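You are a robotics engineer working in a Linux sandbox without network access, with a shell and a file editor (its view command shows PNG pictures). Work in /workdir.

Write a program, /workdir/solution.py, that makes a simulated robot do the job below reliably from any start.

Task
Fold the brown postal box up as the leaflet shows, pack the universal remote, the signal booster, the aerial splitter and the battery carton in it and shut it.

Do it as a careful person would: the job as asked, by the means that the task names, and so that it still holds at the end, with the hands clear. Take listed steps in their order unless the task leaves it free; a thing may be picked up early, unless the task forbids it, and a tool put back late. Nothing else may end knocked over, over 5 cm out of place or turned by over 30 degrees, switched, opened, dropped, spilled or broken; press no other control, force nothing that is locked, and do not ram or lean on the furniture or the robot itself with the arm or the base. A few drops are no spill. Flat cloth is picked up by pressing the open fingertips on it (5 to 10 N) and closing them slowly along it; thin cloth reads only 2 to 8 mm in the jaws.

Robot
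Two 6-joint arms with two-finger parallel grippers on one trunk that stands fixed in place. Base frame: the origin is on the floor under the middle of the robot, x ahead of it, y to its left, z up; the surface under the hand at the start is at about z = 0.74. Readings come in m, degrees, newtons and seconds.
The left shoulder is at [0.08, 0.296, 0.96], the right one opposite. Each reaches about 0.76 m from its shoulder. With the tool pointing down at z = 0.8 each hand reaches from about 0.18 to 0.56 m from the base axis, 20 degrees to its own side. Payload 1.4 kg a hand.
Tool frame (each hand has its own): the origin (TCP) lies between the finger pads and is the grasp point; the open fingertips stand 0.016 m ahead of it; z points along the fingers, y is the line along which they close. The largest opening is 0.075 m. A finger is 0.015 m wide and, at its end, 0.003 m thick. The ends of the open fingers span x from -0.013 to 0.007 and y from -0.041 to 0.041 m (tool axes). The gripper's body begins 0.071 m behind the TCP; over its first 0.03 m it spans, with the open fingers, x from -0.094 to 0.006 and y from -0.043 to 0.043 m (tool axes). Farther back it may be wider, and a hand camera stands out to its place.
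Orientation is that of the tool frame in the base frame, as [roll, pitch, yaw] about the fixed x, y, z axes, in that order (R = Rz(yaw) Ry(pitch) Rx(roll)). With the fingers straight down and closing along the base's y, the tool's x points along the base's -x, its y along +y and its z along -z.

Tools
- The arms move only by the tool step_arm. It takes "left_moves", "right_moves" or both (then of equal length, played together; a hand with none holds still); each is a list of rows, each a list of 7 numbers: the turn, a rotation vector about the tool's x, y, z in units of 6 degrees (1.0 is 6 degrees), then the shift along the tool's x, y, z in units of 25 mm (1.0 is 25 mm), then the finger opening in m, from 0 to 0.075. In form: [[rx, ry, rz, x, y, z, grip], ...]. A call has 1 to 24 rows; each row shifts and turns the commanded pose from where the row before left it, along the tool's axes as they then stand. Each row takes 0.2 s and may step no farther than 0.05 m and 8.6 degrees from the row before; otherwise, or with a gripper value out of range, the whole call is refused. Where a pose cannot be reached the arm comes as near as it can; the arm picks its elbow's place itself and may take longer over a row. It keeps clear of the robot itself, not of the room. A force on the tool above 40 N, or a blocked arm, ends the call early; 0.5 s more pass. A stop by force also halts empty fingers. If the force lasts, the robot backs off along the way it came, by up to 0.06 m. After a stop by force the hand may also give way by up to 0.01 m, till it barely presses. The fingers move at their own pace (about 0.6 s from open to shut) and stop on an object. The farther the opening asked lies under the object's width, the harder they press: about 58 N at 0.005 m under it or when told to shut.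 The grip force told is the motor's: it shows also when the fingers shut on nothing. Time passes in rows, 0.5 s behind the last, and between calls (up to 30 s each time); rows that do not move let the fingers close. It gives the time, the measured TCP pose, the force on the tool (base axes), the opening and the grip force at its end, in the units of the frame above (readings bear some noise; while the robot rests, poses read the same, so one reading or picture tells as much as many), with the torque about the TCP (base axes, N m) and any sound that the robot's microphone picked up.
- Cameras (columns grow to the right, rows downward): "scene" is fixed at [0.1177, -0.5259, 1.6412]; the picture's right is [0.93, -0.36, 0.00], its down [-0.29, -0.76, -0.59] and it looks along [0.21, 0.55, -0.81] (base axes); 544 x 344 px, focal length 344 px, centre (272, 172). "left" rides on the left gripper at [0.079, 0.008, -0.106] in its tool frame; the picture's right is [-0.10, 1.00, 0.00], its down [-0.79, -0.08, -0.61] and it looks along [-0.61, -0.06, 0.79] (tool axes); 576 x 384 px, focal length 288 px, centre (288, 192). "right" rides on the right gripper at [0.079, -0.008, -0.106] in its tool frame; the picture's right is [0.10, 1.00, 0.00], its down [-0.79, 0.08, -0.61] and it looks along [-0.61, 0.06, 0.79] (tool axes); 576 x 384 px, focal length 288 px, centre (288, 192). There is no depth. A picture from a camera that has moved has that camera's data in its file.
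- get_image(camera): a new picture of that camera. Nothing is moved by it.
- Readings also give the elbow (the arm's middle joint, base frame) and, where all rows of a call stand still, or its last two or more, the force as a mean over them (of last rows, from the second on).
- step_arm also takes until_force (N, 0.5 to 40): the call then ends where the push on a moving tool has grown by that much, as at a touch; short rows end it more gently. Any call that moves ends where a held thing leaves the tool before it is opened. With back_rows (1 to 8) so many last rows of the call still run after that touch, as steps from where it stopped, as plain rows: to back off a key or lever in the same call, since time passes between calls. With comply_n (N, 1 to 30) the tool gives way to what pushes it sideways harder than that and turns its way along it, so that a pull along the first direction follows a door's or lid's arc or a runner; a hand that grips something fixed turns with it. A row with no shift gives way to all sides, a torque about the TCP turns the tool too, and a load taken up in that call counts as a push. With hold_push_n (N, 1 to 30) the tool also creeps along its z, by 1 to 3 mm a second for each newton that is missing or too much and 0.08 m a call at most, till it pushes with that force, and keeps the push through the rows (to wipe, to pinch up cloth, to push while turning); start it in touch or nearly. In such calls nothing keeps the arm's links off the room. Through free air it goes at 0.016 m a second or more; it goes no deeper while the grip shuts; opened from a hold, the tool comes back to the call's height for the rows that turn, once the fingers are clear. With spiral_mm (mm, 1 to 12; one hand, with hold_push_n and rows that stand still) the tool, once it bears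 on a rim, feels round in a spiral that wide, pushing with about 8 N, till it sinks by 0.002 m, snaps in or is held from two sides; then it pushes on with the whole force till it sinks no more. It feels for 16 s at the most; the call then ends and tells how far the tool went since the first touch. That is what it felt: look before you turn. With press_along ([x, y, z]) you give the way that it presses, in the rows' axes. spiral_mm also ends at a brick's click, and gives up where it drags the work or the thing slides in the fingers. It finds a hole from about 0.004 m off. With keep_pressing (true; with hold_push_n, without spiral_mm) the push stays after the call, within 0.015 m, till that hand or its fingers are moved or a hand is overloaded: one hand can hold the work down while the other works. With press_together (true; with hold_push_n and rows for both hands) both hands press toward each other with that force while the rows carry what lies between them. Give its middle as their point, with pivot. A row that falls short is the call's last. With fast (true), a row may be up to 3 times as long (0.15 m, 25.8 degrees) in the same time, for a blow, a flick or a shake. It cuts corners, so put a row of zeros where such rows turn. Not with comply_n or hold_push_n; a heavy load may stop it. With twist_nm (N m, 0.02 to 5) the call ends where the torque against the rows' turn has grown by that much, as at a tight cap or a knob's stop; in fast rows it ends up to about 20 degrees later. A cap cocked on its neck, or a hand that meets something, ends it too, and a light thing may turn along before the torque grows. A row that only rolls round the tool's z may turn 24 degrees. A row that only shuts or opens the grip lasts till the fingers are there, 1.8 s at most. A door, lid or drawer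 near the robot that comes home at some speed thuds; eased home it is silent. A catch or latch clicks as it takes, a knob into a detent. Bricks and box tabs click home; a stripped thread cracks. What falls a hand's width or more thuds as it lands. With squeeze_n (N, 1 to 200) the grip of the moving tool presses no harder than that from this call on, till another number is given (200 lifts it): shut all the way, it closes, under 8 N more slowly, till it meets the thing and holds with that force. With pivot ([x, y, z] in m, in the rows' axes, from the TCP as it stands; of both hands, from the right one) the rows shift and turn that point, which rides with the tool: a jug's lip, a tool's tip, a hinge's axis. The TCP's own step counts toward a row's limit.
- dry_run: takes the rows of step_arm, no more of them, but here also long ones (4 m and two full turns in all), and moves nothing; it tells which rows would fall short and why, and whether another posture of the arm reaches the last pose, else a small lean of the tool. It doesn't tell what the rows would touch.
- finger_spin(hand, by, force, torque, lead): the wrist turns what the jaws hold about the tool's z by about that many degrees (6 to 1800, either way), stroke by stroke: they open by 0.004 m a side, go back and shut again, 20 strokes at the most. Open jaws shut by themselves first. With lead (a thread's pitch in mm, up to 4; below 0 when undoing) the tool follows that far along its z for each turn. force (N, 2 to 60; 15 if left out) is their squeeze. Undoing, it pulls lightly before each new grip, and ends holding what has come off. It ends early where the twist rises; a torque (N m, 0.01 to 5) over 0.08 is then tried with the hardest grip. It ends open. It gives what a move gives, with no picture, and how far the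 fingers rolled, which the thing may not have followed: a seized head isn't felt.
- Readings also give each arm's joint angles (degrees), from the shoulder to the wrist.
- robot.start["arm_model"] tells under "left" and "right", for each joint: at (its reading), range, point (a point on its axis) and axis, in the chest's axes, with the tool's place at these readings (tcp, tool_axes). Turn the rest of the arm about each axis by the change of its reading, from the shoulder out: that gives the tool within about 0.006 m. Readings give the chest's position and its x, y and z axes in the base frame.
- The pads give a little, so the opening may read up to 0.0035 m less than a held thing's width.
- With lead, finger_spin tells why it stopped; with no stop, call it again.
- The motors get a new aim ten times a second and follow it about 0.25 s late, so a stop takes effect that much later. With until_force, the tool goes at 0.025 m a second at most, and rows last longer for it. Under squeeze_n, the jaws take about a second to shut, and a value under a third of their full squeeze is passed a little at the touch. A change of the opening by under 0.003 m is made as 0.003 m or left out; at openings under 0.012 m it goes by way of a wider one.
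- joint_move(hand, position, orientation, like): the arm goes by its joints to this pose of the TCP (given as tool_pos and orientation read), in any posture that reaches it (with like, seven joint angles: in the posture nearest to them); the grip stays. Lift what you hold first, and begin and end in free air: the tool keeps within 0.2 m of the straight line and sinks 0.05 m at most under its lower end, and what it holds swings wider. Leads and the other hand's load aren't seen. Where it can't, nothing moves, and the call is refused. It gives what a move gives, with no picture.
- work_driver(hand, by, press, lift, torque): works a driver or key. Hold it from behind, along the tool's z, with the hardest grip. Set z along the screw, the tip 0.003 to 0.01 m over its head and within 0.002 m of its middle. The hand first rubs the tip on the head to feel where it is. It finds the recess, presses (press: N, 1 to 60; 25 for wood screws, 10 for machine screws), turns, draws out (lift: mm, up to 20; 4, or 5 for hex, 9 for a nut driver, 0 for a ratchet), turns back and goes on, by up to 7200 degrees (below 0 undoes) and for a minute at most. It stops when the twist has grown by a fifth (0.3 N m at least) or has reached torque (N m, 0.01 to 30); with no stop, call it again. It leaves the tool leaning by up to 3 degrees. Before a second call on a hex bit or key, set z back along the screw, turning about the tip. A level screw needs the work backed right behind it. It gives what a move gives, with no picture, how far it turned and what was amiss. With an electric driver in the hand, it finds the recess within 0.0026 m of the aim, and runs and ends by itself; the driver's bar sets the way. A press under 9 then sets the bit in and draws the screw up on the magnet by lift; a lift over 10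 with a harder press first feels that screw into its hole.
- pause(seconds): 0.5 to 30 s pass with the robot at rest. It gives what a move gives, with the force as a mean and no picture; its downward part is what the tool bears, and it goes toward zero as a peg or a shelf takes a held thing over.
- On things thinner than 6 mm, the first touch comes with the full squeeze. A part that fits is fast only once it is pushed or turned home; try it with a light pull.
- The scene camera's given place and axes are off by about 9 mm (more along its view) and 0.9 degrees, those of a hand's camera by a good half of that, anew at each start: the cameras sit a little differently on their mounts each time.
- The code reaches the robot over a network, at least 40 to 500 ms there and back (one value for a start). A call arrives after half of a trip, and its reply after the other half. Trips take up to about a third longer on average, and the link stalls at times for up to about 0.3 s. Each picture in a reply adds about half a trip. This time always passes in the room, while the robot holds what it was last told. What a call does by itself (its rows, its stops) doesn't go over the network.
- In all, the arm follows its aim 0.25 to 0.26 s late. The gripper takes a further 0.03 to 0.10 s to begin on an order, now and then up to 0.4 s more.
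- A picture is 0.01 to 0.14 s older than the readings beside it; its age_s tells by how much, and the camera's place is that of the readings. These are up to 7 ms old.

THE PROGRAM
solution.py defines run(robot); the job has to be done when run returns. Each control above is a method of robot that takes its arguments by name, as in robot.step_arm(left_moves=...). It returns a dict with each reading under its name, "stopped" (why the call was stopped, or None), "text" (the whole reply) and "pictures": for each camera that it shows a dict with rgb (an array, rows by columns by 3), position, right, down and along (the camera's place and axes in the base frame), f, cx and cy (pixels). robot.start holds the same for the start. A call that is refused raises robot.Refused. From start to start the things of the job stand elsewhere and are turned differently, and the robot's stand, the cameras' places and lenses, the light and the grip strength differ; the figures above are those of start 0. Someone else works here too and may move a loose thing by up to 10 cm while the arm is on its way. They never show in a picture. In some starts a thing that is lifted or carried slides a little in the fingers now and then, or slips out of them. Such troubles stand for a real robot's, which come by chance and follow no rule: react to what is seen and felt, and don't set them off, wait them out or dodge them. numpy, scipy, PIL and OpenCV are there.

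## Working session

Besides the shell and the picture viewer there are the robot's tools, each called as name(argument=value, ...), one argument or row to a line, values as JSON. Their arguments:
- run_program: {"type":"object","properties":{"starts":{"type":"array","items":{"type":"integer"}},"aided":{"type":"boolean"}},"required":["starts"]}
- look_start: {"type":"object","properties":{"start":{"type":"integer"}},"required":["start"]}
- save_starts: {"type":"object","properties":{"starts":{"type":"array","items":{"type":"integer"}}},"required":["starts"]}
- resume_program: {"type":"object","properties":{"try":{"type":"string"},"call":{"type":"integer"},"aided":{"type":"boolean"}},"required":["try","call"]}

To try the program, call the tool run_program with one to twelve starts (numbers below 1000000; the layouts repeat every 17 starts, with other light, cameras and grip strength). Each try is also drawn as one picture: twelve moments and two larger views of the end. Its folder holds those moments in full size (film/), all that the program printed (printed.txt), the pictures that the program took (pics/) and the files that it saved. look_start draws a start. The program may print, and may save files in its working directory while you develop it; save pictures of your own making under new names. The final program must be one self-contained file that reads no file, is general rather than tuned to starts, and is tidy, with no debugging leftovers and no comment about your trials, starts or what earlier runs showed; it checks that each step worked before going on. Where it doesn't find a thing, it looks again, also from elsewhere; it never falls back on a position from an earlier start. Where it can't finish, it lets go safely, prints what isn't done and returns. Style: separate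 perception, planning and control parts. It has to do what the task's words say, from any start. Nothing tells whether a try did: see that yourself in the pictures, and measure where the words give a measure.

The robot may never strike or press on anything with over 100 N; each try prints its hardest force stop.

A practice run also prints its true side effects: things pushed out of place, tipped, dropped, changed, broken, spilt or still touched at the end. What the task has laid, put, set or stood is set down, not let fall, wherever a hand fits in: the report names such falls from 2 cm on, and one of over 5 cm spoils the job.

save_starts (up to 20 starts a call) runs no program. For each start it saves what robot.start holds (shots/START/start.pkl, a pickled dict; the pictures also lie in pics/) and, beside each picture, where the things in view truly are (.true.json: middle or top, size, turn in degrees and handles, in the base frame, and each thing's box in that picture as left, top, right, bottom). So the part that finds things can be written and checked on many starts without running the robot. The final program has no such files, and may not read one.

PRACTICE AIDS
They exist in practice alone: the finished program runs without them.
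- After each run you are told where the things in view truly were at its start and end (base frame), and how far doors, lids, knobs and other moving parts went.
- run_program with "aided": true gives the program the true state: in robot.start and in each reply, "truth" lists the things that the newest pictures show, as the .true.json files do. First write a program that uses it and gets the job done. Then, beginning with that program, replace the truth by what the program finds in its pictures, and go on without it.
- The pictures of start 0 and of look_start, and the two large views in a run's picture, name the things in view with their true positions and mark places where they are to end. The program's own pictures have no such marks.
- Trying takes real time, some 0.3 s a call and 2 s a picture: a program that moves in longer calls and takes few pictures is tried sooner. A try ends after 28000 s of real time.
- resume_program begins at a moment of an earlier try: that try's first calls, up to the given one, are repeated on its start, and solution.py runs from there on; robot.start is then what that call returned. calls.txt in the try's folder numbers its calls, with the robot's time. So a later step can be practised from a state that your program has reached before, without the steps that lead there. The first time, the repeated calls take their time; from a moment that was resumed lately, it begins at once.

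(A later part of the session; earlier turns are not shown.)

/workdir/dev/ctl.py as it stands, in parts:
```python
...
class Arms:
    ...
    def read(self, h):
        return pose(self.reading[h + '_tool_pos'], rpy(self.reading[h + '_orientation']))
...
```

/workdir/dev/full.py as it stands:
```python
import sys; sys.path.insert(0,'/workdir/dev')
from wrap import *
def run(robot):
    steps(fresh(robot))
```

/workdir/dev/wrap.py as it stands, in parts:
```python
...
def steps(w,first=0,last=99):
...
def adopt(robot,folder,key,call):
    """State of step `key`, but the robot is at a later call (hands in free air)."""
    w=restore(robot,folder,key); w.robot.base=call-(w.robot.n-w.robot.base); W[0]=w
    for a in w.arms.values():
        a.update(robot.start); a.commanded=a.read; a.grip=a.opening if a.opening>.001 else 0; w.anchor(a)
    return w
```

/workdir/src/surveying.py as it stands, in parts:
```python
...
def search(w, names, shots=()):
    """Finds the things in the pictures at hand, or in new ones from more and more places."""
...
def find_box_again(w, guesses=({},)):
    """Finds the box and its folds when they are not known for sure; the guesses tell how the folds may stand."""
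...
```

View /workdir/tmp/v.png

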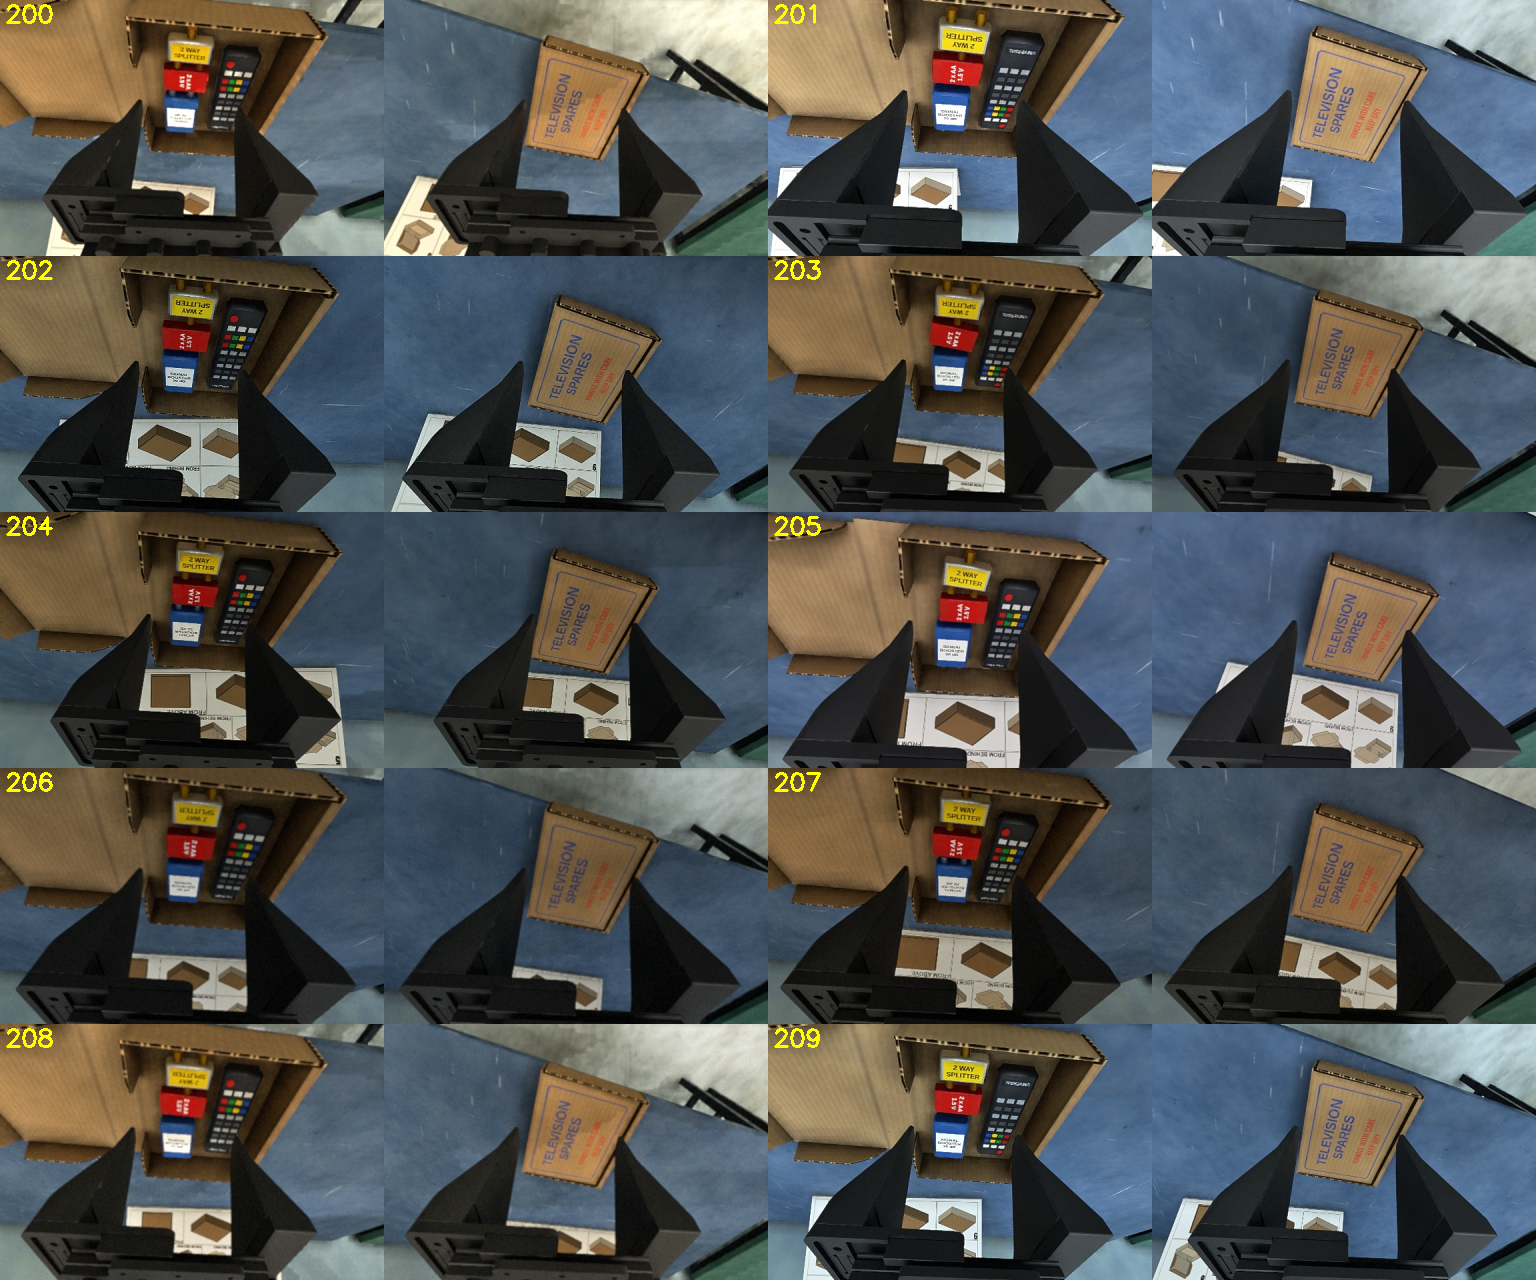

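```bash
cd /workdir; ls tmp/*.png | head -40
```

```text
tmp/a.png
tmp/b.png
tmp/l10.png
tmp/l12.png
tmp/l14.png
tmp/l18.png
tmp/l20.png
tmp/l23.png
tmp/l25.png
tmp/l31.png
tmp/l34.png
tmp/l36.png
tmp/l43.png
tmp/l45.png
tmp/l48.png
tmp/l50.png
tmp/l56.png
tmp/l59.png
tmp/l6.png
tmp/l61.png
tmp/l68.png
tmp/l70.png
tmp/l73.png
tmp/l75.png
tmp/l8.png
tmp/l81.png
tmp/l84.png
tmp/l86.png
tmp/leaf1.png
tmp/leaf15.png
tmp/leaf16.png
tmp/leaf3.png
tmp/m.png
tmp/plan.png
tmp/v.png
```

```bash
cd /workdir && cp dev/full.py solution.py && ls runs/089_start202/pics/*.png | sed 's/.*\///' | tr '\n' ' ' | cut -c1-1500; echo; sed -n '225,345p' runs/089_start202/calls.txt | awk '{printf "%s:%s:%s ", $1,$2,substr($4,1,1)}'
```

```text
000_left.png 000_right.png 000_scene.png 002_left.png 003_right.png 006_left.png 007_right.png 009_left.png 010_right.png 011_scene.png 018_left.png 021_left.png 023_left.png 025_left.png 028_left.png 031_left.png 033_left.png 038_right.png 041_right.png 043_right.png 045_right.png 048_right.png 051_right.png 053_right.png 060_left.png 064_left.png 080_right.png 084_right.png 100_right.png 107_right.png 110_right.png 117_right.png 122_left.png 124_left.png 130_left.png 137_left.png 145_left.png 151_right.png 158_right.png 162_left.png 165_left.png 170_left.png 177_left.png 185_left.png 195_left.png 201_left.png 211_left.png 217_left.png 228_right.png 232_right.png 243_right.png 249_right.png 265_right.png 271_left.png 274_left.png 279_left.png 285_left.png 290_left.png 297_left.png 311_right.png 316_left.png 340_right.png 345_left.png 399_left.png 405_right.png 407_right.png 413_right.png 419_right.png 426_right.png 432_right.png 434_right.png 440_right.png 446_right.png 453_right.png 460_right.png 462_right.png 467_right.png 473_right.png 479_right.png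 487_left.png 490_left.png 495_left.png 501_left.png 504_left.png 508_left.png 513_left.png 519_left.png 524_right.png 527_right.png 533_right.png 539_right.png 542_right.png 545_right.png 550_right.png 556_right.png 561_left.png 565_right.png 574_left.png 577_right.png 591_right.png 

225:395.0:s 226:396.8:s 227:398.7:s 228:398.9:g 229:400.9:s 230:402.4:s 231:405.8:s 232:407.3:s 233:408.8:s 234:409.1:g 235:410.6:s 236:410.9:g 237:413.2:s 238:414.5:s 239:418.2:s 240:420.8:s 241:421.0:g 242:423.9:s 243:425.4:s 244:426.8:s 245:429.6:s 246:431.3:s 247:431.5:g 248:435.3:s 249:437.9:s 250:439.3:s 251:439.5:g 252:442.7:s 253:444.7:s 254:447.9:s 255:450.4:s 256:451.7:s 257:453.9:s 258:454.1:g 259:458.1:s 260:461.2:s 261:462.9:s 262:464.4:s 263:466.6:s 264:469.1:s 265:470.6:s 266:471.6:s 267:473.7:s 268:474.7:s 269:477.2:s 270:480.2:s 271:480.4:g 272:483.3:s 273:485.6:s 274:488.6:s 275:488.9:g 276:491.9:s 277:494.2:s 278:496.2:s 279:497.9:s 280:499.5:s 281:500.8:s 282:503.6:s 283:505.9:s 284:509.2:s 285:511.6:s 286:513.9:s 287:515.8:s 288:518.1:s 289:519.7:s 290:521.8:s 291:524.6:s 292:526.1:s 293:527.1:s 294:529.3:s 295:530.2:s 296:532.9:s 297:535.8:s 298:536.0:g 299:538.8:s 300:541.2:s 301:544.3:s 302:544.5:g 303:547.4:s 304:549.9:s 305:551.9:s 306:553.7:s 307:555.3:s 308:556.6:s 309:559.4:s 310:561.7:s 311:564.4:s 312:566.7:s 313:569.1:s 314:571.0:s 315:573.4:s 316:575.1:s 317:576.0:s 318:577.1:s 319:579.9:s 320:582.8:s 321:583.9:s 322:585.7:s 323:586.6:s 324:589.4:s 325:591.4:s 326:593.8:s 327:594.7:s 328:597.9:s 329:600.5:s 330:603.0:s 331:605.1:s 332:607.1:s 333:608.2:s 334:609.5:s 335:612.2:s 336:613.8:s 337:615.1:s 338:617.6:s 339:619.4:s 340:620.3:s 341:622.3:s 342:624.6:s 343:628.1:s 344:629.5:s 345:630.4:s 
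```

run_program(
  starts=[202,204,206],
  aided=true,
)

```text
start 202: the program ran to its end; ended at 866 s after 475 calls; force stops 0; side effects: none; picture: runs/090_start202/film.png
truly, at the start (base frame, m): brown postal box middle [0.413, 0.113, 0.741], turned 155.0 degrees; universal remote middle [0.285, 0.493, 0.749], turned -180.0 degrees; brown postal box inside top [0.412, 0.111, 0.743], turned 155.0 degrees; signal booster middle [0.303, -0.401, 0.751], turned 35.0 degrees; aerial splitter middle [0.413, -0.323, 0.748], turned -12.0 degrees; battery carton middle [0.234, 0.238, 0.748], turned 162.0 degrees; brown postal box right front ear middle [0.343, 0.263, 0.741], turned to -0.0 degrees (shut 90.0, open 0.0); brown postal box front wall middle [0.457, 0.209, 0.741], turned to -0.0 degrees (shut 90.0, open 0.0); brown postal box wall top middle [0.469, 0.235, 0.741], turned to -0.0 degrees (shut 90.0, open 0.0); brown postal box right side middle [0.298, 0.165, 0.741], turned to 0.0 degrees (shut 90.0, open 0.0); brown postal box inner wall middle [0.48, 0.259, 0.741], turned to -0.0 degrees (shut 90.0, open 0.0); brown postal box right back ear middle [0.255, 0.069, 0.741], turned to 0.0 degrees (shut 90.0, open 0.0); brown postal box left front ear middle [0.572, 0.158, 0.741], turned to -0.0 degrees (shut 90.0, open 0.0); brown postal box back wall middle [0.369, 0.016, 0.741], turned to -0.0 degrees (shut 90.0, open 0.0); brown postal box left side middle [0.528, 0.06, 0.741], turned to 0.0 degrees (shut 90.0, open 0.0); brown postal box left back ear middle [0.484, -0.036, 0.741], turned to 0.0 degrees (shut 90.0, open 0.0)
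truly, at the end (base frame, m): brown postal box middle [0.407, 0.031, 0.741], turned 177.0 degrees; universal remote middle [0.412, 0.062, 0.752], turned 87.0 degrees; brown postal box inside top [0.407, 0.029, 0.743], turned 177.0 degrees; brown postal box wall top middle [0.412, 0.109, 0.791], turned to 90.5 degrees (shut 90.0, open 0.0); brown postal box front wall middle [0.412, 0.112, 0.766], turned to 89.4 degrees (shut 90.0, open 0.0); brown postal box inner wall middle [0.412, 0.105, 0.766], turned to 88.7 degrees (shut 90.0, open 0.0); brown postal box lid flap middle [0.411, 0.101, 0.765], turned to 85.6 degrees (shut 90.0, open 0.0); brown postal box right side middle [0.306, 0.037, 0.766], turned to 90.3 degrees (shut 90.0, open 0.0); brown postal box lid middle [0.407, 0.024, 0.788], turned to 94.2 degrees (shut 90.0, open 0.0); brown postal box back wall middle [0.402, -0.052, 0.766], turned to 87.7 degrees (shut 90.0, open 0.0); brown postal box left side middle [0.509, 0.024, 0.766], turned to 89.5 degrees (shut 90.0, open 0.0)
truly, parts that move: brown postal box right front ear turns from 90 (shut) to 0 (open) degrees: -0 at the start, -70.7 to 150.9 on the way, 89.6 at the end; brown postal box front wall turns from 90 (shut) to 0 (open) degrees: -0 at the start, -0 to 90.8 on the way, 89.4 at the end; brown postal box wall top turns from 90 (shut) to 0 (open) degrees: -0 at the start, -0 to 97.3 on the way, 90.5 at the end; brown postal box right side turns from 90 (shut) to 0 (open) degrees: 0 at the start, 0 to 158.5 on the way, 90.3 at the end; brown postal box inner wall turns from 90 (shut) to 0 (open) degrees: -0 at the start, -0 to 109.8 on the way, 88.7 at the end; brown postal box right back ear turns from 90 (shut) to 0 (open) degrees: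 0 at the start, -70.7 to 160.9 on the way, 90 at the end; brown postal box left front ear turns from 90 (shut) to 0 (open) degrees: -0 at the start, -43.5 to 167.1 on the way, 89.6 at the end; brown postal box back wall turns from 90 (shut) to 0 (open) degrees: -0 at the start, -0.1 to 90.5 on the way, 87.7 at the end
OK 16 [] fear+=90 side+=90 flap=86 rim=90 front=89 inner=89 wing-=96 lid=94 bear+=90 wing+=90 back=88 side-=90 bear-=90 fear-=90

start 204: the program ran to its end; ended at 967 s after 541 calls; force stops 0; side effects: none; picture: runs/090_start204/film.png
truly, at the start (base frame, m): brown postal box middle [0.321, 0.082, 0.741], turned -177.0 degrees; universal remote middle [0.434, 0.46, 0.749], turned -163.0 degrees; brown postal box inside top [0.321, 0.081, 0.743], turned -177.0 degrees; signal booster middle [0.614, -0.173, 0.751], turned -76.0 degrees; aerial splitter middle [0.363, -0.322, 0.748], turned 140.0 degrees; battery carton middle [0.243, 0.437, 0.748], turned -157.0 degrees; brown postal box inner wall middle [0.312, 0.244, 0.741], turned to -0.0 degrees (shut 90.0, open 0.0); brown postal box wall top middle [0.313, 0.216, 0.741], turned to -0.0 degrees (shut 90.0, open 0.0); brown postal box front wall middle [0.315, 0.189, 0.741], turned to -0.0 degrees (shut 90.0, open 0.0); brown postal box left front ear middle [0.441, 0.197, 0.741], turned to -0.0 degrees (shut 90.0, open 0.0); brown postal box lid flap middle [0.337, -0.221, 0.741], turned to 0.0 degrees (shut 90.0, open 0.0); brown postal box left side middle [0.447, 0.089, 0.741], turned to 0.0 degrees (shut 90.0, open 0.0); brown postal box right lid wing middle [0.217, -0.134, 0.741], turned to 0.0 degrees (shut 90.0, open 0.0); brown postal box lid middle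 [0.332, -0.125, 0.741], turned to 0.0 degrees (shut 90.0, open 0.0); brown postal box back wall middle [0.327, -0.024, 0.741], turned to -0.0 degrees (shut 90.0, open 0.0); brown postal box left lid wing middle [0.448, -0.121, 0.741], turned to 0.0 degrees (shut 90.0, open 0.0)
truly, at the end (base frame, m): brown postal box middle [0.395, 0.032, 0.741], turned -179.0 degrees; universal remote middle [0.396, 0.065, 0.752], turned 91.0 degrees; brown postal box inside top [0.395, 0.03, 0.743], turned -179.0 degrees; aerial splitter middle [0.33, 0.007, 0.751], turned 91.0 degrees; battery carton middle [0.375, 0.003, 0.751], turned -179.0 degrees; brown postal box wall top middle [0.393, 0.11, 0.791], turned to 90.4 degrees (shut 90.0, open 0.0); brown postal box front wall middle [0.393, 0.113, 0.766], turned to 89.4 degrees (shut 90.0, open 0.0); brown postal box inner wall middle [0.393, 0.106, 0.766], turned to 88.8 degrees (shut 90.0, open 0.0); brown postal box lid flap middle [0.393, 0.102, 0.766], turned to 86.1 degrees (shut 90.0, open 0.0); brown postal box back wall middle [0.396, -0.051, 0.766], turned to 87.8 degrees (shut 90.0, open 0.0); brown postal box right side middle [0.293, 0.03, 0.766], turned to 89.5 degrees (shut 90.0, open 0.0); brown postal box lid middle [0.395, 0.025, 0.788], turned to 93.7 degrees (shut 90.0, open 0.0); brown postal box left side middle [0.496, 0.033, 0.766], turned to 89.5 degrees (shut 90.0, open 0.0)
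truly, parts that move: brown postal box inner wall turns from 90 (shut) to 0 (open) degrees: -0 at the start, -0.2 to 109.7 on the way, 88.8 at the end; brown postal box wall top turns from 90 (shut) to 0 (open) degrees: -0 at the start, -0 to 97.8 on the way, 90.4 at the end; brown postal box front wall turns from 90 (shut) to 0 (open) degrees: -0 at the start, -0 to 90.6 on the way, 89.4 at the end; brown postal box left front ear turns from 90 (shut) to 0 (open) degrees: -0 at the start, -42.1 to 161.1 on the way, 89.6 at the end; brown postal box lid flap turns from 90 (shut) to 0 (open) degrees: 0 at the start, 0 to 124 on the way, 86.1 at the end; brown postal box left side turns from 90 (shut) to 0 (open) degrees: 0 at the start, 0 to 150.1 on the way, 89.5 at the end; brown postal box right lid wing turns from 90 (shut) to 0 (open) degrees: 0 at the start, 0 to 172 on the way, 90.6 at the end; brown postal box lid turns from 90 (shut) to 0 (open) degrees: 0 at the start, 0 to 93.7 on the way, 93.7 at the end
OK 16 ['[379] packing the universal remote: the universal remote slipped out of the fingers', '[438] packing the battery carton: the battery carton slipped out of the fingers'] inner=89 rim=90 flap=86 front=89 fear-=90 lid=94 wing+=91 wing-=97 side-=90 back=88 fear+=90 side+=90 bear+=90 bear-=90

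start 206: the program ran to its end; ended at 870 s after 469 calls; force stops 0; side effects: none; picture: runs/090_start206/film.png
truly, at the start (base frame, m): brown postal box middle [0.494, -0.02, 0.741], turned 163.0 degrees; universal remote middle [0.619, 0.35, 0.749], turned 53.0 degrees; brown postal box inside top [0.493, -0.021, 0.743], turned 163.0 degrees; signal booster middle [0.547, -0.428, 0.751], turned -12.0 degrees; aerial splitter middle [0.775, -0.311, 0.748], turned -102.0 degrees; battery carton middle [0.389, 0.297, 0.748], turned 36.0 degrees; brown postal box right lid wing middle [0.323, -0.188, 0.741], turned to 0.0 degrees (shut 90.0, open 0.0); brown postal box right back ear middle [0.343, -0.085, 0.741], turned to 0.0 degrees (shut 90.0, open 0.0); brown postal box right front ear middle [0.403, 0.119, 0.741], turned to -0.0 degrees (shut 90.0, open 0.0); brown postal box lid middle [0.435, -0.218, 0.741], turned to 0.0 degrees (shut 90.0, open 0.0); brown postal box back wall middle [0.463, -0.122, 0.741], turned to -0.0 degrees (shut 90.0, open 0.0); brown postal box right side middle [0.373, 0.016, 0.741], turned to 0.0 degrees (shut 90.0, open 0.0); brown postal box lid flap middle [0.407, -0.311, 0.741], turned to 0.0 degrees (shut 90.0, open 0.0); brown postal box front wall middle [0.524, 0.082, 0.741], turned to -0.0 degrees (shut 90.0, open 0.0); brown postal box wall top middle [0.532, 0.109, 0.741], turned to -0.0 degrees (shut 90.0, open 0.0); brown postal box inner wall middle [0.54, 0.135, 0.741], turned to -0.0 degrees (shut 90.0, open 0.0)
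truly, at the end (base frame, m): brown postal box middle [0.404, 0.026, 0.741], turned -179.0 degrees; universal remote middle [0.406, 0.057, 0.752], turned 90.0 degrees; brown postal box inside top [0.404, 0.025, 0.743], turned -179.0 degrees; signal booster middle [0.453, -0.005, 0.754], turned 92.0 degrees; aerial splitter middle [0.342, 0.003, 0.751], turned -89.0 degrees; battery carton middle [0.384, -0.001, 0.751], turned 1.0 degrees; brown postal box wall top middle [0.402, 0.105, 0.791], turned to 90.0 degrees (shut 90.0, open 0.0); brown postal box front wall middle [0.402, 0.108, 0.766], turned to 89.4 degrees (shut 90.0, open 0.0); brown postal box inner wall middle [0.402, 0.101, 0.766], turned to 89.2 degrees (shut 90.0, open 0.0); brown postal box lid flap middle [0.402, 0.097, 0.766], turned to 85.8 degrees (shut 90.0, open 0.0); brown postal box back wall middle [0.405, -0.056, 0.766], turned to 87.5 degrees (shut 90.0, open 0.0); brown postal box right side middle [0.302, 0.024, 0.766], turned to 90.2 degrees (shut 90.0, open 0.0); brown postal box lid middle [0.404, 0.019, 0.788], turned to 93.9 degrees (shut 90.0, open 0.0); brown postal box left side middle [0.505, 0.029, 0.766], turned to 90.1 degrees (shut 90.0, open 0.0)
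truly, parts that move: brown postal box right lid wing turns from 90 (shut) to 0 (open) degrees: 0 at the start, 0 to 168.8 on the way, 92.3 at the end; brown postal box right back ear turns from 90 (shut) to 0 (open) degrees: 0 at the start, -68.4 to 164.7 on the way, 89.4 at the end; brown postal box right front ear turns from 90 (shut) to 0 (open) degrees: -0 at the start, -68.5 to 155.9 on the way, 89.6 at the end; brown postal box lid turns from 90 (shut) to 0 (open) degrees: 0 at the start, 0 to 93.9 on the way, 93.9 at the end; brown postal box back wall turns from 90 (shut) to 0 (open) degrees: -0 at the start, -0.1 to 90.5 on the way, 87.5 at the end; brown postal box right side turns from 90 (shut) to 0 (open) degrees: 0 at the start, 0 to 157.9 on the way, 90.2 at the end; brown postal box lid flap turns from 90 (shut) to 0 (open) degrees: 0 at the start, 0 to 119.2 on the way, 85.8 at the end; brown postal box front wall turns from 90 (shut) to 0 (open) degrees: -0 at the start, -0 to 90.5 on the way, 89.4 at the end
OK 16 [] flap=86 wing+=92 lid=94 fear+=90 bear+=89 back=88 wing-=96 inner=89 side+=90 rim=90 front=89 bear-=89 side-=90 fear-=90
```

```bash
cd /workdir && ls runs/089_start204/pics/*.png | sed 's/.*\///;s/.png//' | tr '\n' ' ' | cut -c560-2000; echo; python tmp/lifts.py 090 2>&1 | tail -25; cat tmp/lifts.py
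```

```text
15_right 317_right 323_right 329_right 336_right 339_right 346_right 352_right 355_right 360_right 363_right 365_right 370_right 374_right 376_right 381_right 384_right 386_right 391_right 402_right 406_left 411_right 418_right 420_right 424_right 426_right 431_right 434_right 436_right 442_right 445_right 447_right 452_right 455_right 457_right 463_right 473_right 477_left 482_right 489_right 491_right 495_right 497_right 502_right 505_right 507_right 513_right 516_right 518_right 523_right 529_right 537_right 542_right 548_right 552_right 554_right 559_right 565_right 572_right 579_left 582_left 587_left 594_left 597_left 600_left 603_left 614_left 617_left 622_left 629_left 634_right 637_right 642_right 648_right 651_right 654_right 660_right 666_right 670_left 674_right 683_left 687_right 700_right 

flap 3 202:o74 in10 out-3 a0 | 204:o74 in10 out-3 a0 | 206:o74 in10 out-2 a0
inner 3 202:o74 in14 out-1 a0 | 204:o74 in15 out-2 a0 | 206:o74 in14 out-1 a0
side+ 3 202:o74 in11 out-3 a0 | 204:o74 in11 out-3 a0 | 206:o75 in12 out-5 a0
side- 3 202:o74 in10 out-3 a0 | 204:o74 in10 out-3 a0 | 206:o74 in10 out-2 a0
wing+ 4 202:o74 in11 out-4 a0 | 204:o74 in10 out-3 a0 | 204:o74 in10 out-3 a0 | 206:o75 in12 out-5 a0
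wing- 5 202:o74 in10 out-3 a0 | 204:o74 in10 out-3 a0 | 204:o74 in10 out-2 a0 | 206:o74 in10 out-3 a0 | 206:o74 in10 out-3 a0
import re,glob,sys,numpy as np
rows=[]
for run in sys.argv[1:]:
  for f in sorted(glob.glob(f'/workdir/runs/{run}_start*/log.txt')):
    L=open(f).read().split('\n'); step=1
    for i,l in enumerate(L):
        m=re.match(r'== .*? t\d+ (\d+)',l)
        if m: step=int(m[1])+1
        m=re.search(r'\[(\d+)\] t\d+ \S*lift_edge (\d+)  (\w) p\[(.*?)\] F\[(.*?)\] o(\S+)',l)
        if m and 'lift_edge' in L[i-1] and 'LOOK' in L[i-2] and 'lift_edge' in L[i+1] and 'stopped' not in L[i-1]:
            p=re.search(r'p\[(.*?)\] F\[(.*?)\]',L[i-1]); k={1:'side-',2:'side+',8:'inner',9:'wing+',10:'wing-',11:'flap'}.get(step,'x')
            if float(p[2].split()[2])<15: continue
            a=re.search(r'true.*?'+re.escape(k)+r'=(\d+).*\| off',L[i+2]); ang=int(a[1]) if a else 0
            if k=='inner':
                a=re.search(r'true.*?rim=(\d+).*\| off',L[i+2]); ang+=int(a[1]) if a else 0
            P,Q=np.array(p[1].split(),float),np.array(m[4].split(),float); d=Q-P
            inw={'side-':-d[0],'wing-':-d[0],'side+':d[0],'wing+':d[0]}.get(k,abs(d[1])); o=float(m[6]); top=np.radians(33 if k=='inner' else 24)
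            slip=37.5-o/2*np.cos(top)+16*np.sin(top)-inw; outer=inw+37.5-o/2*np.cos(top)-16*np.sin(top)
            rows.append((k,ang,f"{f.split('/')[-2][9:]}:o{o:.0f} in{slip:.0f} out{outer:.0f} a{ang}"))
for k in sorted({r[0] for r in rows}):
    R=sorted((r for r in rows if r[0]==k),key=lambda r:r[1]); print(k,len(R),' | '.join(r[2] for r in R))
```

```bash
cd /workdir && cat > tmp/lifts.py <<'E'
import re,glob,sys,numpy as np
rows=[]
for run in sys.argv[1:]:
  for f in sorted(glob.glob(f'/workdir/runs/{run}_start*/log.txt')):
    L=open(f,errors='ignore').read().split('\n'); step=1
    for i,l in enumerate(L):
        m=re.match(r'== .*? t\d+ (\d+)',l)
        if m: step=int(m[1])+1
        if 'LOOK' in l and i+5<len(L) and all('lift_edge' in L[i+j] for j in (1,2,3,4)) and 'LOOK' in L[i+5]:
            k={1:'side-',2:'side+',8:'inner',9:'wing+',10:'wing-',11:'flap'}.get(step,'x')
            P=[re.search(r'p\[(.*?)\] F\[(.*?)\] o(\S+)( G\d+)?',L[i+j]) for j in (1,2,3)]
            a=re.search(r'true.*?'+re.escape(k)+r'=(\d+).*\| off',L[i+5]); ang=int(a[1]) if a else 0
            if k=='inner':
                a=re.search(r'true.*?rim=(\d+).*\| off',L[i+5]); ang+=int(a[1]) if a else 0
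            be=re.search(r'sup (\d+).*boxerr (\[.*?\])',l)
            rows.append((k,ang,f"{f.split('/')[-2][9:]}@{i}:a{ang} F{P[0][2].split()[2]}/{P[1][2].split()[2]}/{P[2][2].split()[2]} o{float(P[2][3]):.0f}{P[2][4] or ''}"))
for k in sorted({r[0] for r in rows}):
    R=sorted((r for r in rows if r[0]==k),key=lambda r:r[1]); print(k,len(R),' | '.join(r[2] for r in R))
E
python tmp/lifts.py 085 090; python - <<'E'
import cv2,numpy as np
d='/workdir/runs/089_start204/pics/'
ims=[]
for n in (360,363,365,370,374,376,381,386,391,420,424,431):
    im=cv2.imread(d+f'{n}_right.png')[60:330,110:470].copy(); cv2.putText(im,str(n),(5,22),0,0.8,(0,255,255),2); ims.append(im)
cv2.imwrite('/workdir/tmp/v.png',np.vstack([np.hstack(ims[i:i+4]) for i in (0,4,8)]))
E
```

```text
flap 13 75@365:a6 F21./29./27. o53 | 204@336:a11 F29./29./15. o20 | 73@316:a18 F26./29./21. o61 G8 | 74@346:a18 F25./29./23. o57 G8 | 76@345:a18 F24./29./26. o62 G9 | 77@314:a18 F25./28./22. o56 G5 | 78@357:a18 F24./28./25. o62 G9 | 79@291:a18 F25./28./18. o58 G6 | 80@328:a18 F25./28./18. o49 G7 | 81@348:a18 F24./27./26. o62 G8 | 82@335:a18 F24./28./22. o58 G9 | 202@338:a18 F23./28./24. o61 G7 | 206@309:a18 F22./28./23. o61 G6
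inner 13 75@214:a8 F24./30./23. o58 | 77@191:a9 F27./28./21. o57 G4 | 204@197:a9 F22./28./10. o11 | 81@226:a10 F25./30./23. o57 G4 | 202@228:a10 F25./28./21. o57 G3 | 74@222:a11 F24./30./20. o53 | 206@189:a11 F22./29./24. o58 G5 | 73@206:a12 F27./30./24. o58 G7 | 76@204:a12 F25./28./24. o60 G8 | 79@181:a12 F22./29./18. o33 | 78@243:a14 F21./28./26. o62 G7 | 82@225:a14 F26./27./15. o33 | 80@206:a15 F24./27./21. o51 G6
side+ 14 75@99:a0 F22./29./25. o42 | 204@92:a11 F25./28./17. o47 | 74@117:a12 F27./28./14. o40 | 79@76:a12 F24./30./18. o49 | 80@101:a12 F28./29./16. o46 | 202@123:a12 F26./28./19. o52 | 206@83:a13 F21./27./27. o65 G10 | 76@99:a14 F20./27./28. o64 G11 | 77@85:a14 F20./27./29. o67 G10 | 78@138:a14 F20./28./30. o66 G9 | 82@120:a14 F21./27./29. o68 G12 | 73@101:a16 F21./28./30. o64 G11 | 81@121:a17 F17./28./30. o62 G8 | 75@109:a18 F22./28./28. o66 G7
side- 13 74@81:a11 F22./30./22. o59 G8 | 75@63:a11 F21./30./19. o56 G3 | 81@85:a12 F22./29./20. o42 | 202@87:a12 F21./29./22. o50 | 204@56:a12 F20./29./23. o48 | 77@49:a13 F23./28./23. o60 G7 | 80@65:a13 F22./30./24. o61 G10 | 73@65:a14 F23./28./25. o63 G9 | 76@63:a14 F23./28./24. o64 G10 | 78@102:a14 F21./29./23. o62 G9 | 79@40:a14 F18./30./26. o62 G9 | 82@66:a14 F22./28./25. o62 G10 | 206@47:a14 F21./30./26. o63 G8
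wing+ 16 80@265:a6 F29./28./16. o52 | 75@282:a7 F22./24./27. o52 | 74@282:a8 F30./28./13. o42 | 204@253:a8 F35./35./13. o33 | 204@263:a14 F37./36./11. o37 | 202@284:a15 F27./29./16. o56 | 78@303:a16 F30./29./15. o59 G6 | 79@237:a16 F28./27./16. o57 | 73@262:a18 F22./26./24. o62 G9 | 76@291:a18 F23./26./25. o63 G10 | 77@250:a18 F21./26./28. o63 G7 | 81@294:a18 F21./24./29. o64 G10 | 206@245:a18 F23./25./24. o60 G7 | 82@281:a19 F23./23./22. o61 G8 | 74@292:a20 F31./30./11. o48 | 75@292:a26 F25./26./18. o55 G4
wing- 17 206@272:a0 F26./29./16. o30 | 75@319:a6 F23./29./21. o39 | 204@299:a7 F26./30./23. o40 | 77@277:a8 F23./30./22. o41 | 79@264:a9 F23./29./21. o14 | 206@282:a15 F24./29./17. o55 G6 | 82@308:a16 F23./29./16. o43 | 73@289:a17 F22./30./25. o58 G9 | 74@319:a17 F24./30./20. o58 G8 | 76@318:a17 F23./29./20. o59 G9 | 78@330:a17 F20./31./26. o60 G10 | 80@301:a17 F22./31./22. o56 G9 | 81@321:a17 F22./31./21. o57 G7 | 202@311:a17 F23./29./17. o56 G6 | 75@329:a21 F22./31./12. o42 G5 | 77@287:a21 F26./29./16. o54 G5 | 204@309:a21 F26./30./21. o54 G7
```

View /workdir/tmp/v.png

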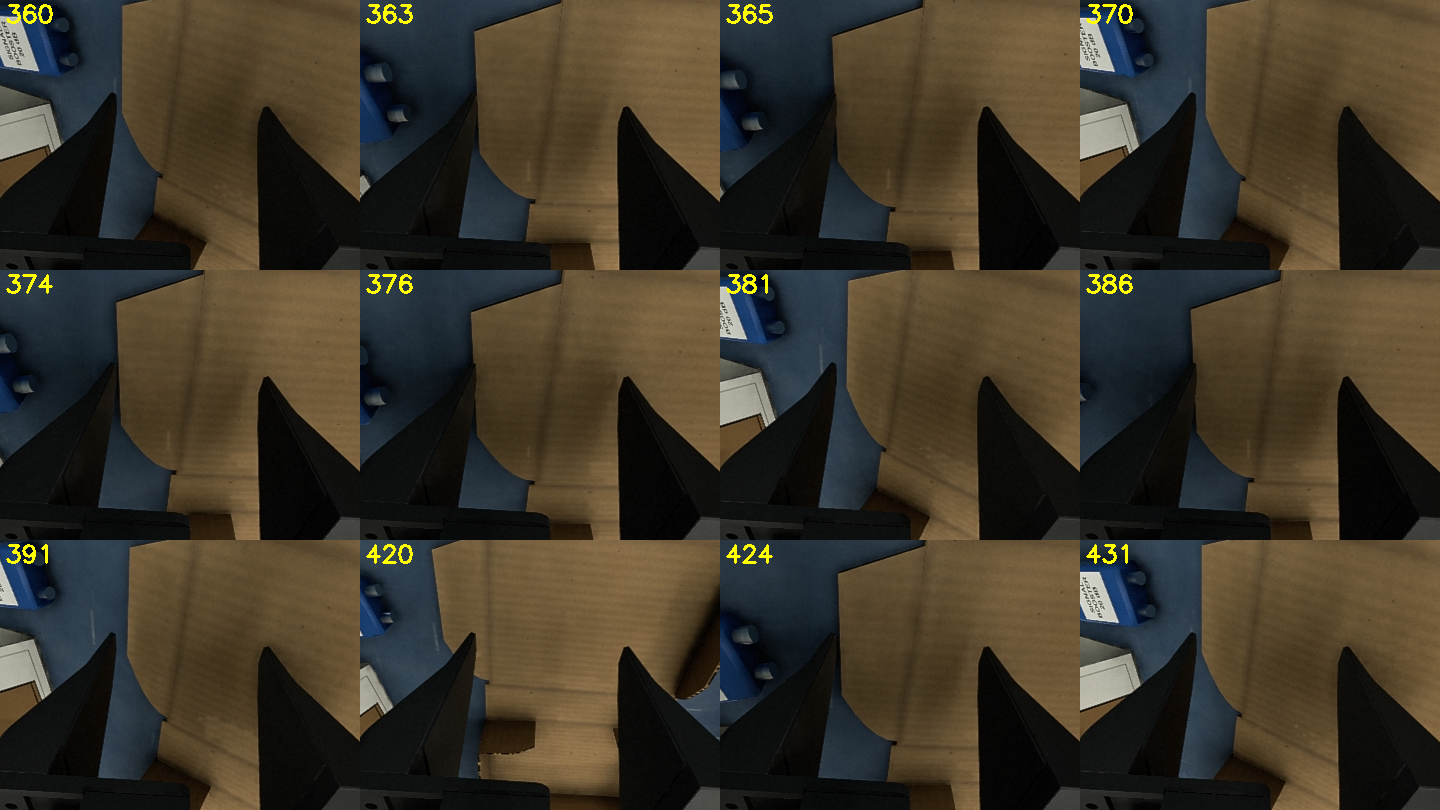

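```bash
cd /workdir && cat > tmp/piccall.py <<'E'
import sys,glob,os
d=f'/workdir/runs/{sys.argv[1]}'
p=sorted((os.path.basename(f)[:-4] for f in glob.glob(d+'/pics/*.png')),key=lambda s:int(s.split('_')[0]))[3:]
c=[l.split()[0] for l in open(d+'/calls.txt') if 'get_image' in l]
print(len(p),len(c),' '.join(f'{a}={b}' for a,b in zip(p,c) if int(sys.argv[2])<=int(a.split('_')[0])<=int(sys.argv[3])))
E
python tmp/piccall.py 089_start204 330 545; python tmp/piccall.py 089_start202 260 410;  python tmp/piccall.py 089_start206 50 130; W=150 tmp/lg 090_start204 288 312
```

```text
139 139 336_right=294 339_right=296 346_right=303 352_right=309 355_right=311 360_right=316 363_right=319 365_right=321 370_right=326 374_right=329 376_right=331 381_right=336 384_right=339 386_right=341 391_right=346 402_right=356 406_left=360 411_right=365 418_right=371 420_right=373 424_right=377 426_right=379 431_right=384 434_right=387 436_right=389 442_right=394 445_right=397 447_right=399 452_right=404 455_right=407 457_right=409 463_right=414 473_right=424 477_left=428 482_right=433 489_right=439 491_right=441 495_right=445 497_right=447 502_right=452 505_right=455 507_right=457 513_right=462 516_right=465 518_right=467 523_right=472 529_right=478 537_right=485 542_right=490
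97 97 265_right=228 271_left=234 274_left=236 279_left=241 285_left=247 290_left=251 297_left=258 311_right=271 316_left=275 340_right=298 345_left=302 399_left=353 405_right=359 407_right=361
94 94 055_right=45 063_right=51 067_right=54 074_right=60 079_left=64 082_left=66 100_right=81 105_left=85 117_left=95 125_left=102
 [288] t515 fold_lid_panel/bend 3 r p[275.3 -202.5 20.8] F[-2 -3 20] o74.4 
 [289] t521 fold_lid_panel/bend 24 r p[333.3 -205.1 24.8] F[-9 -0 5] o74.9 G3 
 [290] t522 fold_lid_panel/bend 5 r p[333.4 -205.1 24.8] F[-9 -0 5] o74.9 G3 
 [291] t524 fold_lid_panel/bend 6 r p[339.2 -200.8 67.8] F[1 -1 -2] o74.6 
 [292] t526 fold_lid_panel/bend 2 r p[330.1 -197.9 104.2] F[-0 -1 -2] o74.6 
 [293] t527 fold_lid_panel/measure 5 r p[338.3 -205.7 112.8] F[-3 -2 0] o74.6 
 [294] LOOK r sup 138 ag 0 shift [0.5 1 0.7] dbox [0.3 0.5] be [-0.7 -1.7] -0.3 | true bear+=88 bear-=86 wing+=49 side+=89 side-=89 inner=89 rim=90 | 
 [295] t530 fold_lid_panel/bend 6 r p[291.1 -206 50.3] F[-1 1 3] o74.6 
 [296] LOOK r sup 121 ag 0 shift [0.2 0.4 0.4] dbox [0.2 1.3] be [-0.5 -0.4] -0.0 | true wing+=49 bear+=88 bear-=86 side+=89 side-=89 inner=89 rim=90 
 [297] t532 fold_lid_panel/bend 3 r p[292.2 -207.5 33.7] F[-1 0 2] o74.6 
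 [298] t538 fold_lid_panel/bend 24 r p[358.3 -204.5 27] F[-2 1 12] o74.6 
 [299] t540 fold_lid_panel/bend 9 r p[358.3 -204.5 26.9] F[-2 1 12] o74.6 
 [300] t542 fold_lid_panel/bend 6 r p[349.1 -202.9 66.6] F[0 0 -2] o74.6 
 [301] t543 fold_lid_panel/bend 2 r p[333.1 -203.3 106] F[1 -0 -2] o74.6 
 [302] t545 fold_lid_panel/measure 5 r p[341.1 -208.9 112] F[-3 -1 -0] o74.6 
 [303] LOOK r sup 140 ag 0 shift [0.5 0.2 0.7] dbox [0.5 -0.5] be [0 -0.8] -0.0 | true bear+=88 wing+=100 bear-=86 side+=89 side-=89 inner=89 rim=90 |
 [304] t548 __exit__/ease 7 l p[380.5 -103.1 29.5] F[0 -0 -2] o0.0 
 [305] t549 fold_lid_panel/__exit__ 4 l p[383.7 -82.6 118.9] F[4 -4 -0] o0.0 
== [305] t549 9 folding the lid's near wing: box(391,40,-89) inner=89 rim=90 front=89 fear-=90 wing+=100 side-=89 fear+=90 side+=89 bear+=88 bear-=86
 [306] t550 fold_wing/fold_lid_panel 2 l p[383.8 -13 146.2] F[4 -2 -1] o0.0 
 [307] t552 start/lift_edge 5 r p[500.2 -190.4 87.9] F[-5 -2 -1] o74.6 
 [308] t554 start/lift_edge 4 r p[496.3 -191.8 29.2] F[-4 -1 2] o74.6 
 [309] LOOK r sup 79 ag 3 shift [0.3 0.2 1.1] dbox [0.8 0.2] be [0.8 -1.6] -0.0 | true bear+=88 bear-=86 side+=89 rim=90 side-=89 inner=89 front=89 | 
 [310] t556 start/lift_edge 3 r p[495.9 -192.2 23] F[-2 -0 2] o74.6 
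 [311] LOOK r sup 77 ag 2 shift [0.1 0.4 1.2] dbox [0.3 0.2] be [1 -1.4] 0.0 | true bear+=88 bear-=86 side+=89 rim=90 side-=89 inner=89 front=89 | off
 [312] t559 start/lift_edge 9 r p[497.2 -192.2 15.2] F[-8 0 26] o73.9 
```

```bash
cd /workdir && cat > solution.py <<'E'
import sys; sys.path.insert(0,'/workdir/dev')
from wrap import *
def run(robot):
    w=adopt(robot,'090_start204',10,306); job.ATTEMPTS=2
    find_box_again(w,[{'wing+':95}])
    steps(w,10,10)
E
```

```text
(no output)
```

resume_program(
  try="089_start204",
  call=306,
  aided=true,
)

```text
start 204: the program ran to its end; ended at 633 s after 50 calls; force stops 0; side effects: none; picture: runs/091_start204/film.png
truly, at the start (base frame, m): brown postal box middle [0.321, 0.082, 0.741], turned -177.0 degrees; universal remote middle [0.434, 0.46, 0.749], turned -163.0 degrees; brown postal box inside top [0.321, 0.081, 0.743], turned -177.0 degrees; signal booster middle [0.614, -0.173, 0.751], turned -76.0 degrees; aerial splitter middle [0.363, -0.322, 0.748], turned 140.0 degrees; battery carton middle [0.243, 0.437, 0.748], turned -157.0 degrees; brown postal box inner wall middle [0.312, 0.244, 0.741], turned to -0.0 degrees (shut 90.0, open 0.0); brown postal box wall top middle [0.313, 0.216, 0.741], turned to -0.0 degrees (shut 90.0, open 0.0); brown postal box front wall middle [0.315, 0.189, 0.741], turned to -0.0 degrees (shut 90.0, open 0.0); brown postal box left front ear middle [0.441, 0.197, 0.741], turned to -0.0 degrees (shut 90.0, open 0.0); brown postal box lid flap middle [0.337, -0.221, 0.741], turned to 0.0 degrees (shut 90.0, open 0.0); brown postal box left side middle [0.447, 0.089, 0.741], turned to 0.0 degrees (shut 90.0, open 0.0); brown postal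 box right lid wing middle [0.217, -0.134, 0.741], turned to 0.0 degrees (shut 90.0, open 0.0); brown postal box lid middle [0.332, -0.125, 0.741], turned to 0.0 degrees (shut 90.0, open 0.0); brown postal box back wall middle [0.327, -0.024, 0.741], turned to -0.0 degrees (shut 90.0, open 0.0); brown postal box left lid wing middle [0.448, -0.121, 0.741], turned to 0.0 degrees (shut 90.0, open 0.0)
truly, at the end (base frame, m): brown postal box middle [0.386, 0.044, 0.742], turned 180.0 degrees; brown postal box inside top [0.386, 0.043, 0.743], turned 180.0 degrees; signal booster middle [0.614, -0.173, 0.751], turned -76.0 degrees; aerial splitter middle [0.371, -0.375, 0.748], turned 91.0 degrees; battery carton middle [0.243, 0.437, 0.748], turned -157.0 degrees; brown postal box left lid wing middle [0.479, -0.167, 0.76], turned to 98.0 degrees (shut 90.0, open 0.0); brown postal box back wall middle [0.386, -0.062, 0.742], turned to -0.0 degrees (shut 90.0, open 0.0); brown postal box right back ear middle [0.312, -0.035, 0.766], turned to 87.6 degrees (shut 90.0, open 0.0); brown postal box lid middle [0.385, -0.163, 0.741], turned to 0.0 degrees (shut 90.0, open 0.0); brown postal box left back ear middle [0.46, -0.036, 0.766], turned to 85.6 degrees (shut 90.0, open 0.0); brown postal box lid flap middle [0.384, -0.259, 0.742], turned to 0.1 degrees (shut 90.0, open 0.0); brown postal box right lid wing middle [0.29, -0.165, 0.76], turned to 97.4 degrees (shut 90.0, open 0.0); brown postal box right side middle [0.285, 0.045, 0.766], turned to 89.8 degrees (shut 90.0, open 0.0); brown postal box left side middle [0.488, 0.044, 0.766], turned to 89.4 degrees (shut 90.0, open 0.0); brown postal box wall top middle [0.387, 0.123, 0.79], turned to 91.3 degrees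 (shut 90.0, open 0.0); brown postal box inner wall middle [0.387, 0.119, 0.766], turned to 87.9 degrees (shut 90.0, open 0.0)
truly, parts that move: brown postal box inner wall turns from 90 (shut) to 0 (open) degrees: -0 at the start, -0 to 110 on the way, 87.9 at the end; brown postal box wall top turns from 90 (shut) to 0 (open) degrees: -0 at the start, -0 to 98 on the way, 91.3 at the end; brown postal box front wall turns from 90 (shut) to 0 (open) degrees: -0 at the start, -0 to 90.8 on the way, 89.4 at the end; brown postal box left front ear turns from 90 (shut) to 0 (open) degrees: -0 at the start, -43.3 to 163.7 on the way, 89.6 at the end; brown postal box lid flap turns from 90 (shut) to 0 (open) degrees: 0 at the start, 0 to 0.1 on the way, 0.1 at the end; brown postal box left side turns from 90 (shut) to 0 (open) degrees: 0 at the start, 0 to 150.4 on the way, 89.4 at the end; brown postal box right lid wing turns from 90 (shut) to 0 (open) degrees: 0 at the start, 0 to 168.4 on the way, 97.4 at the end; brown postal box lid turns from 90 (shut) to 0 (open) degrees: 0 at the start, 0 to 0 on the way, 0 at the end
OK 10 [] wing+=97 bear-=86 rim=91 side-=89 inner=88 front=89 fear-=90 wing-=98 bear+=88 side+=90
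```

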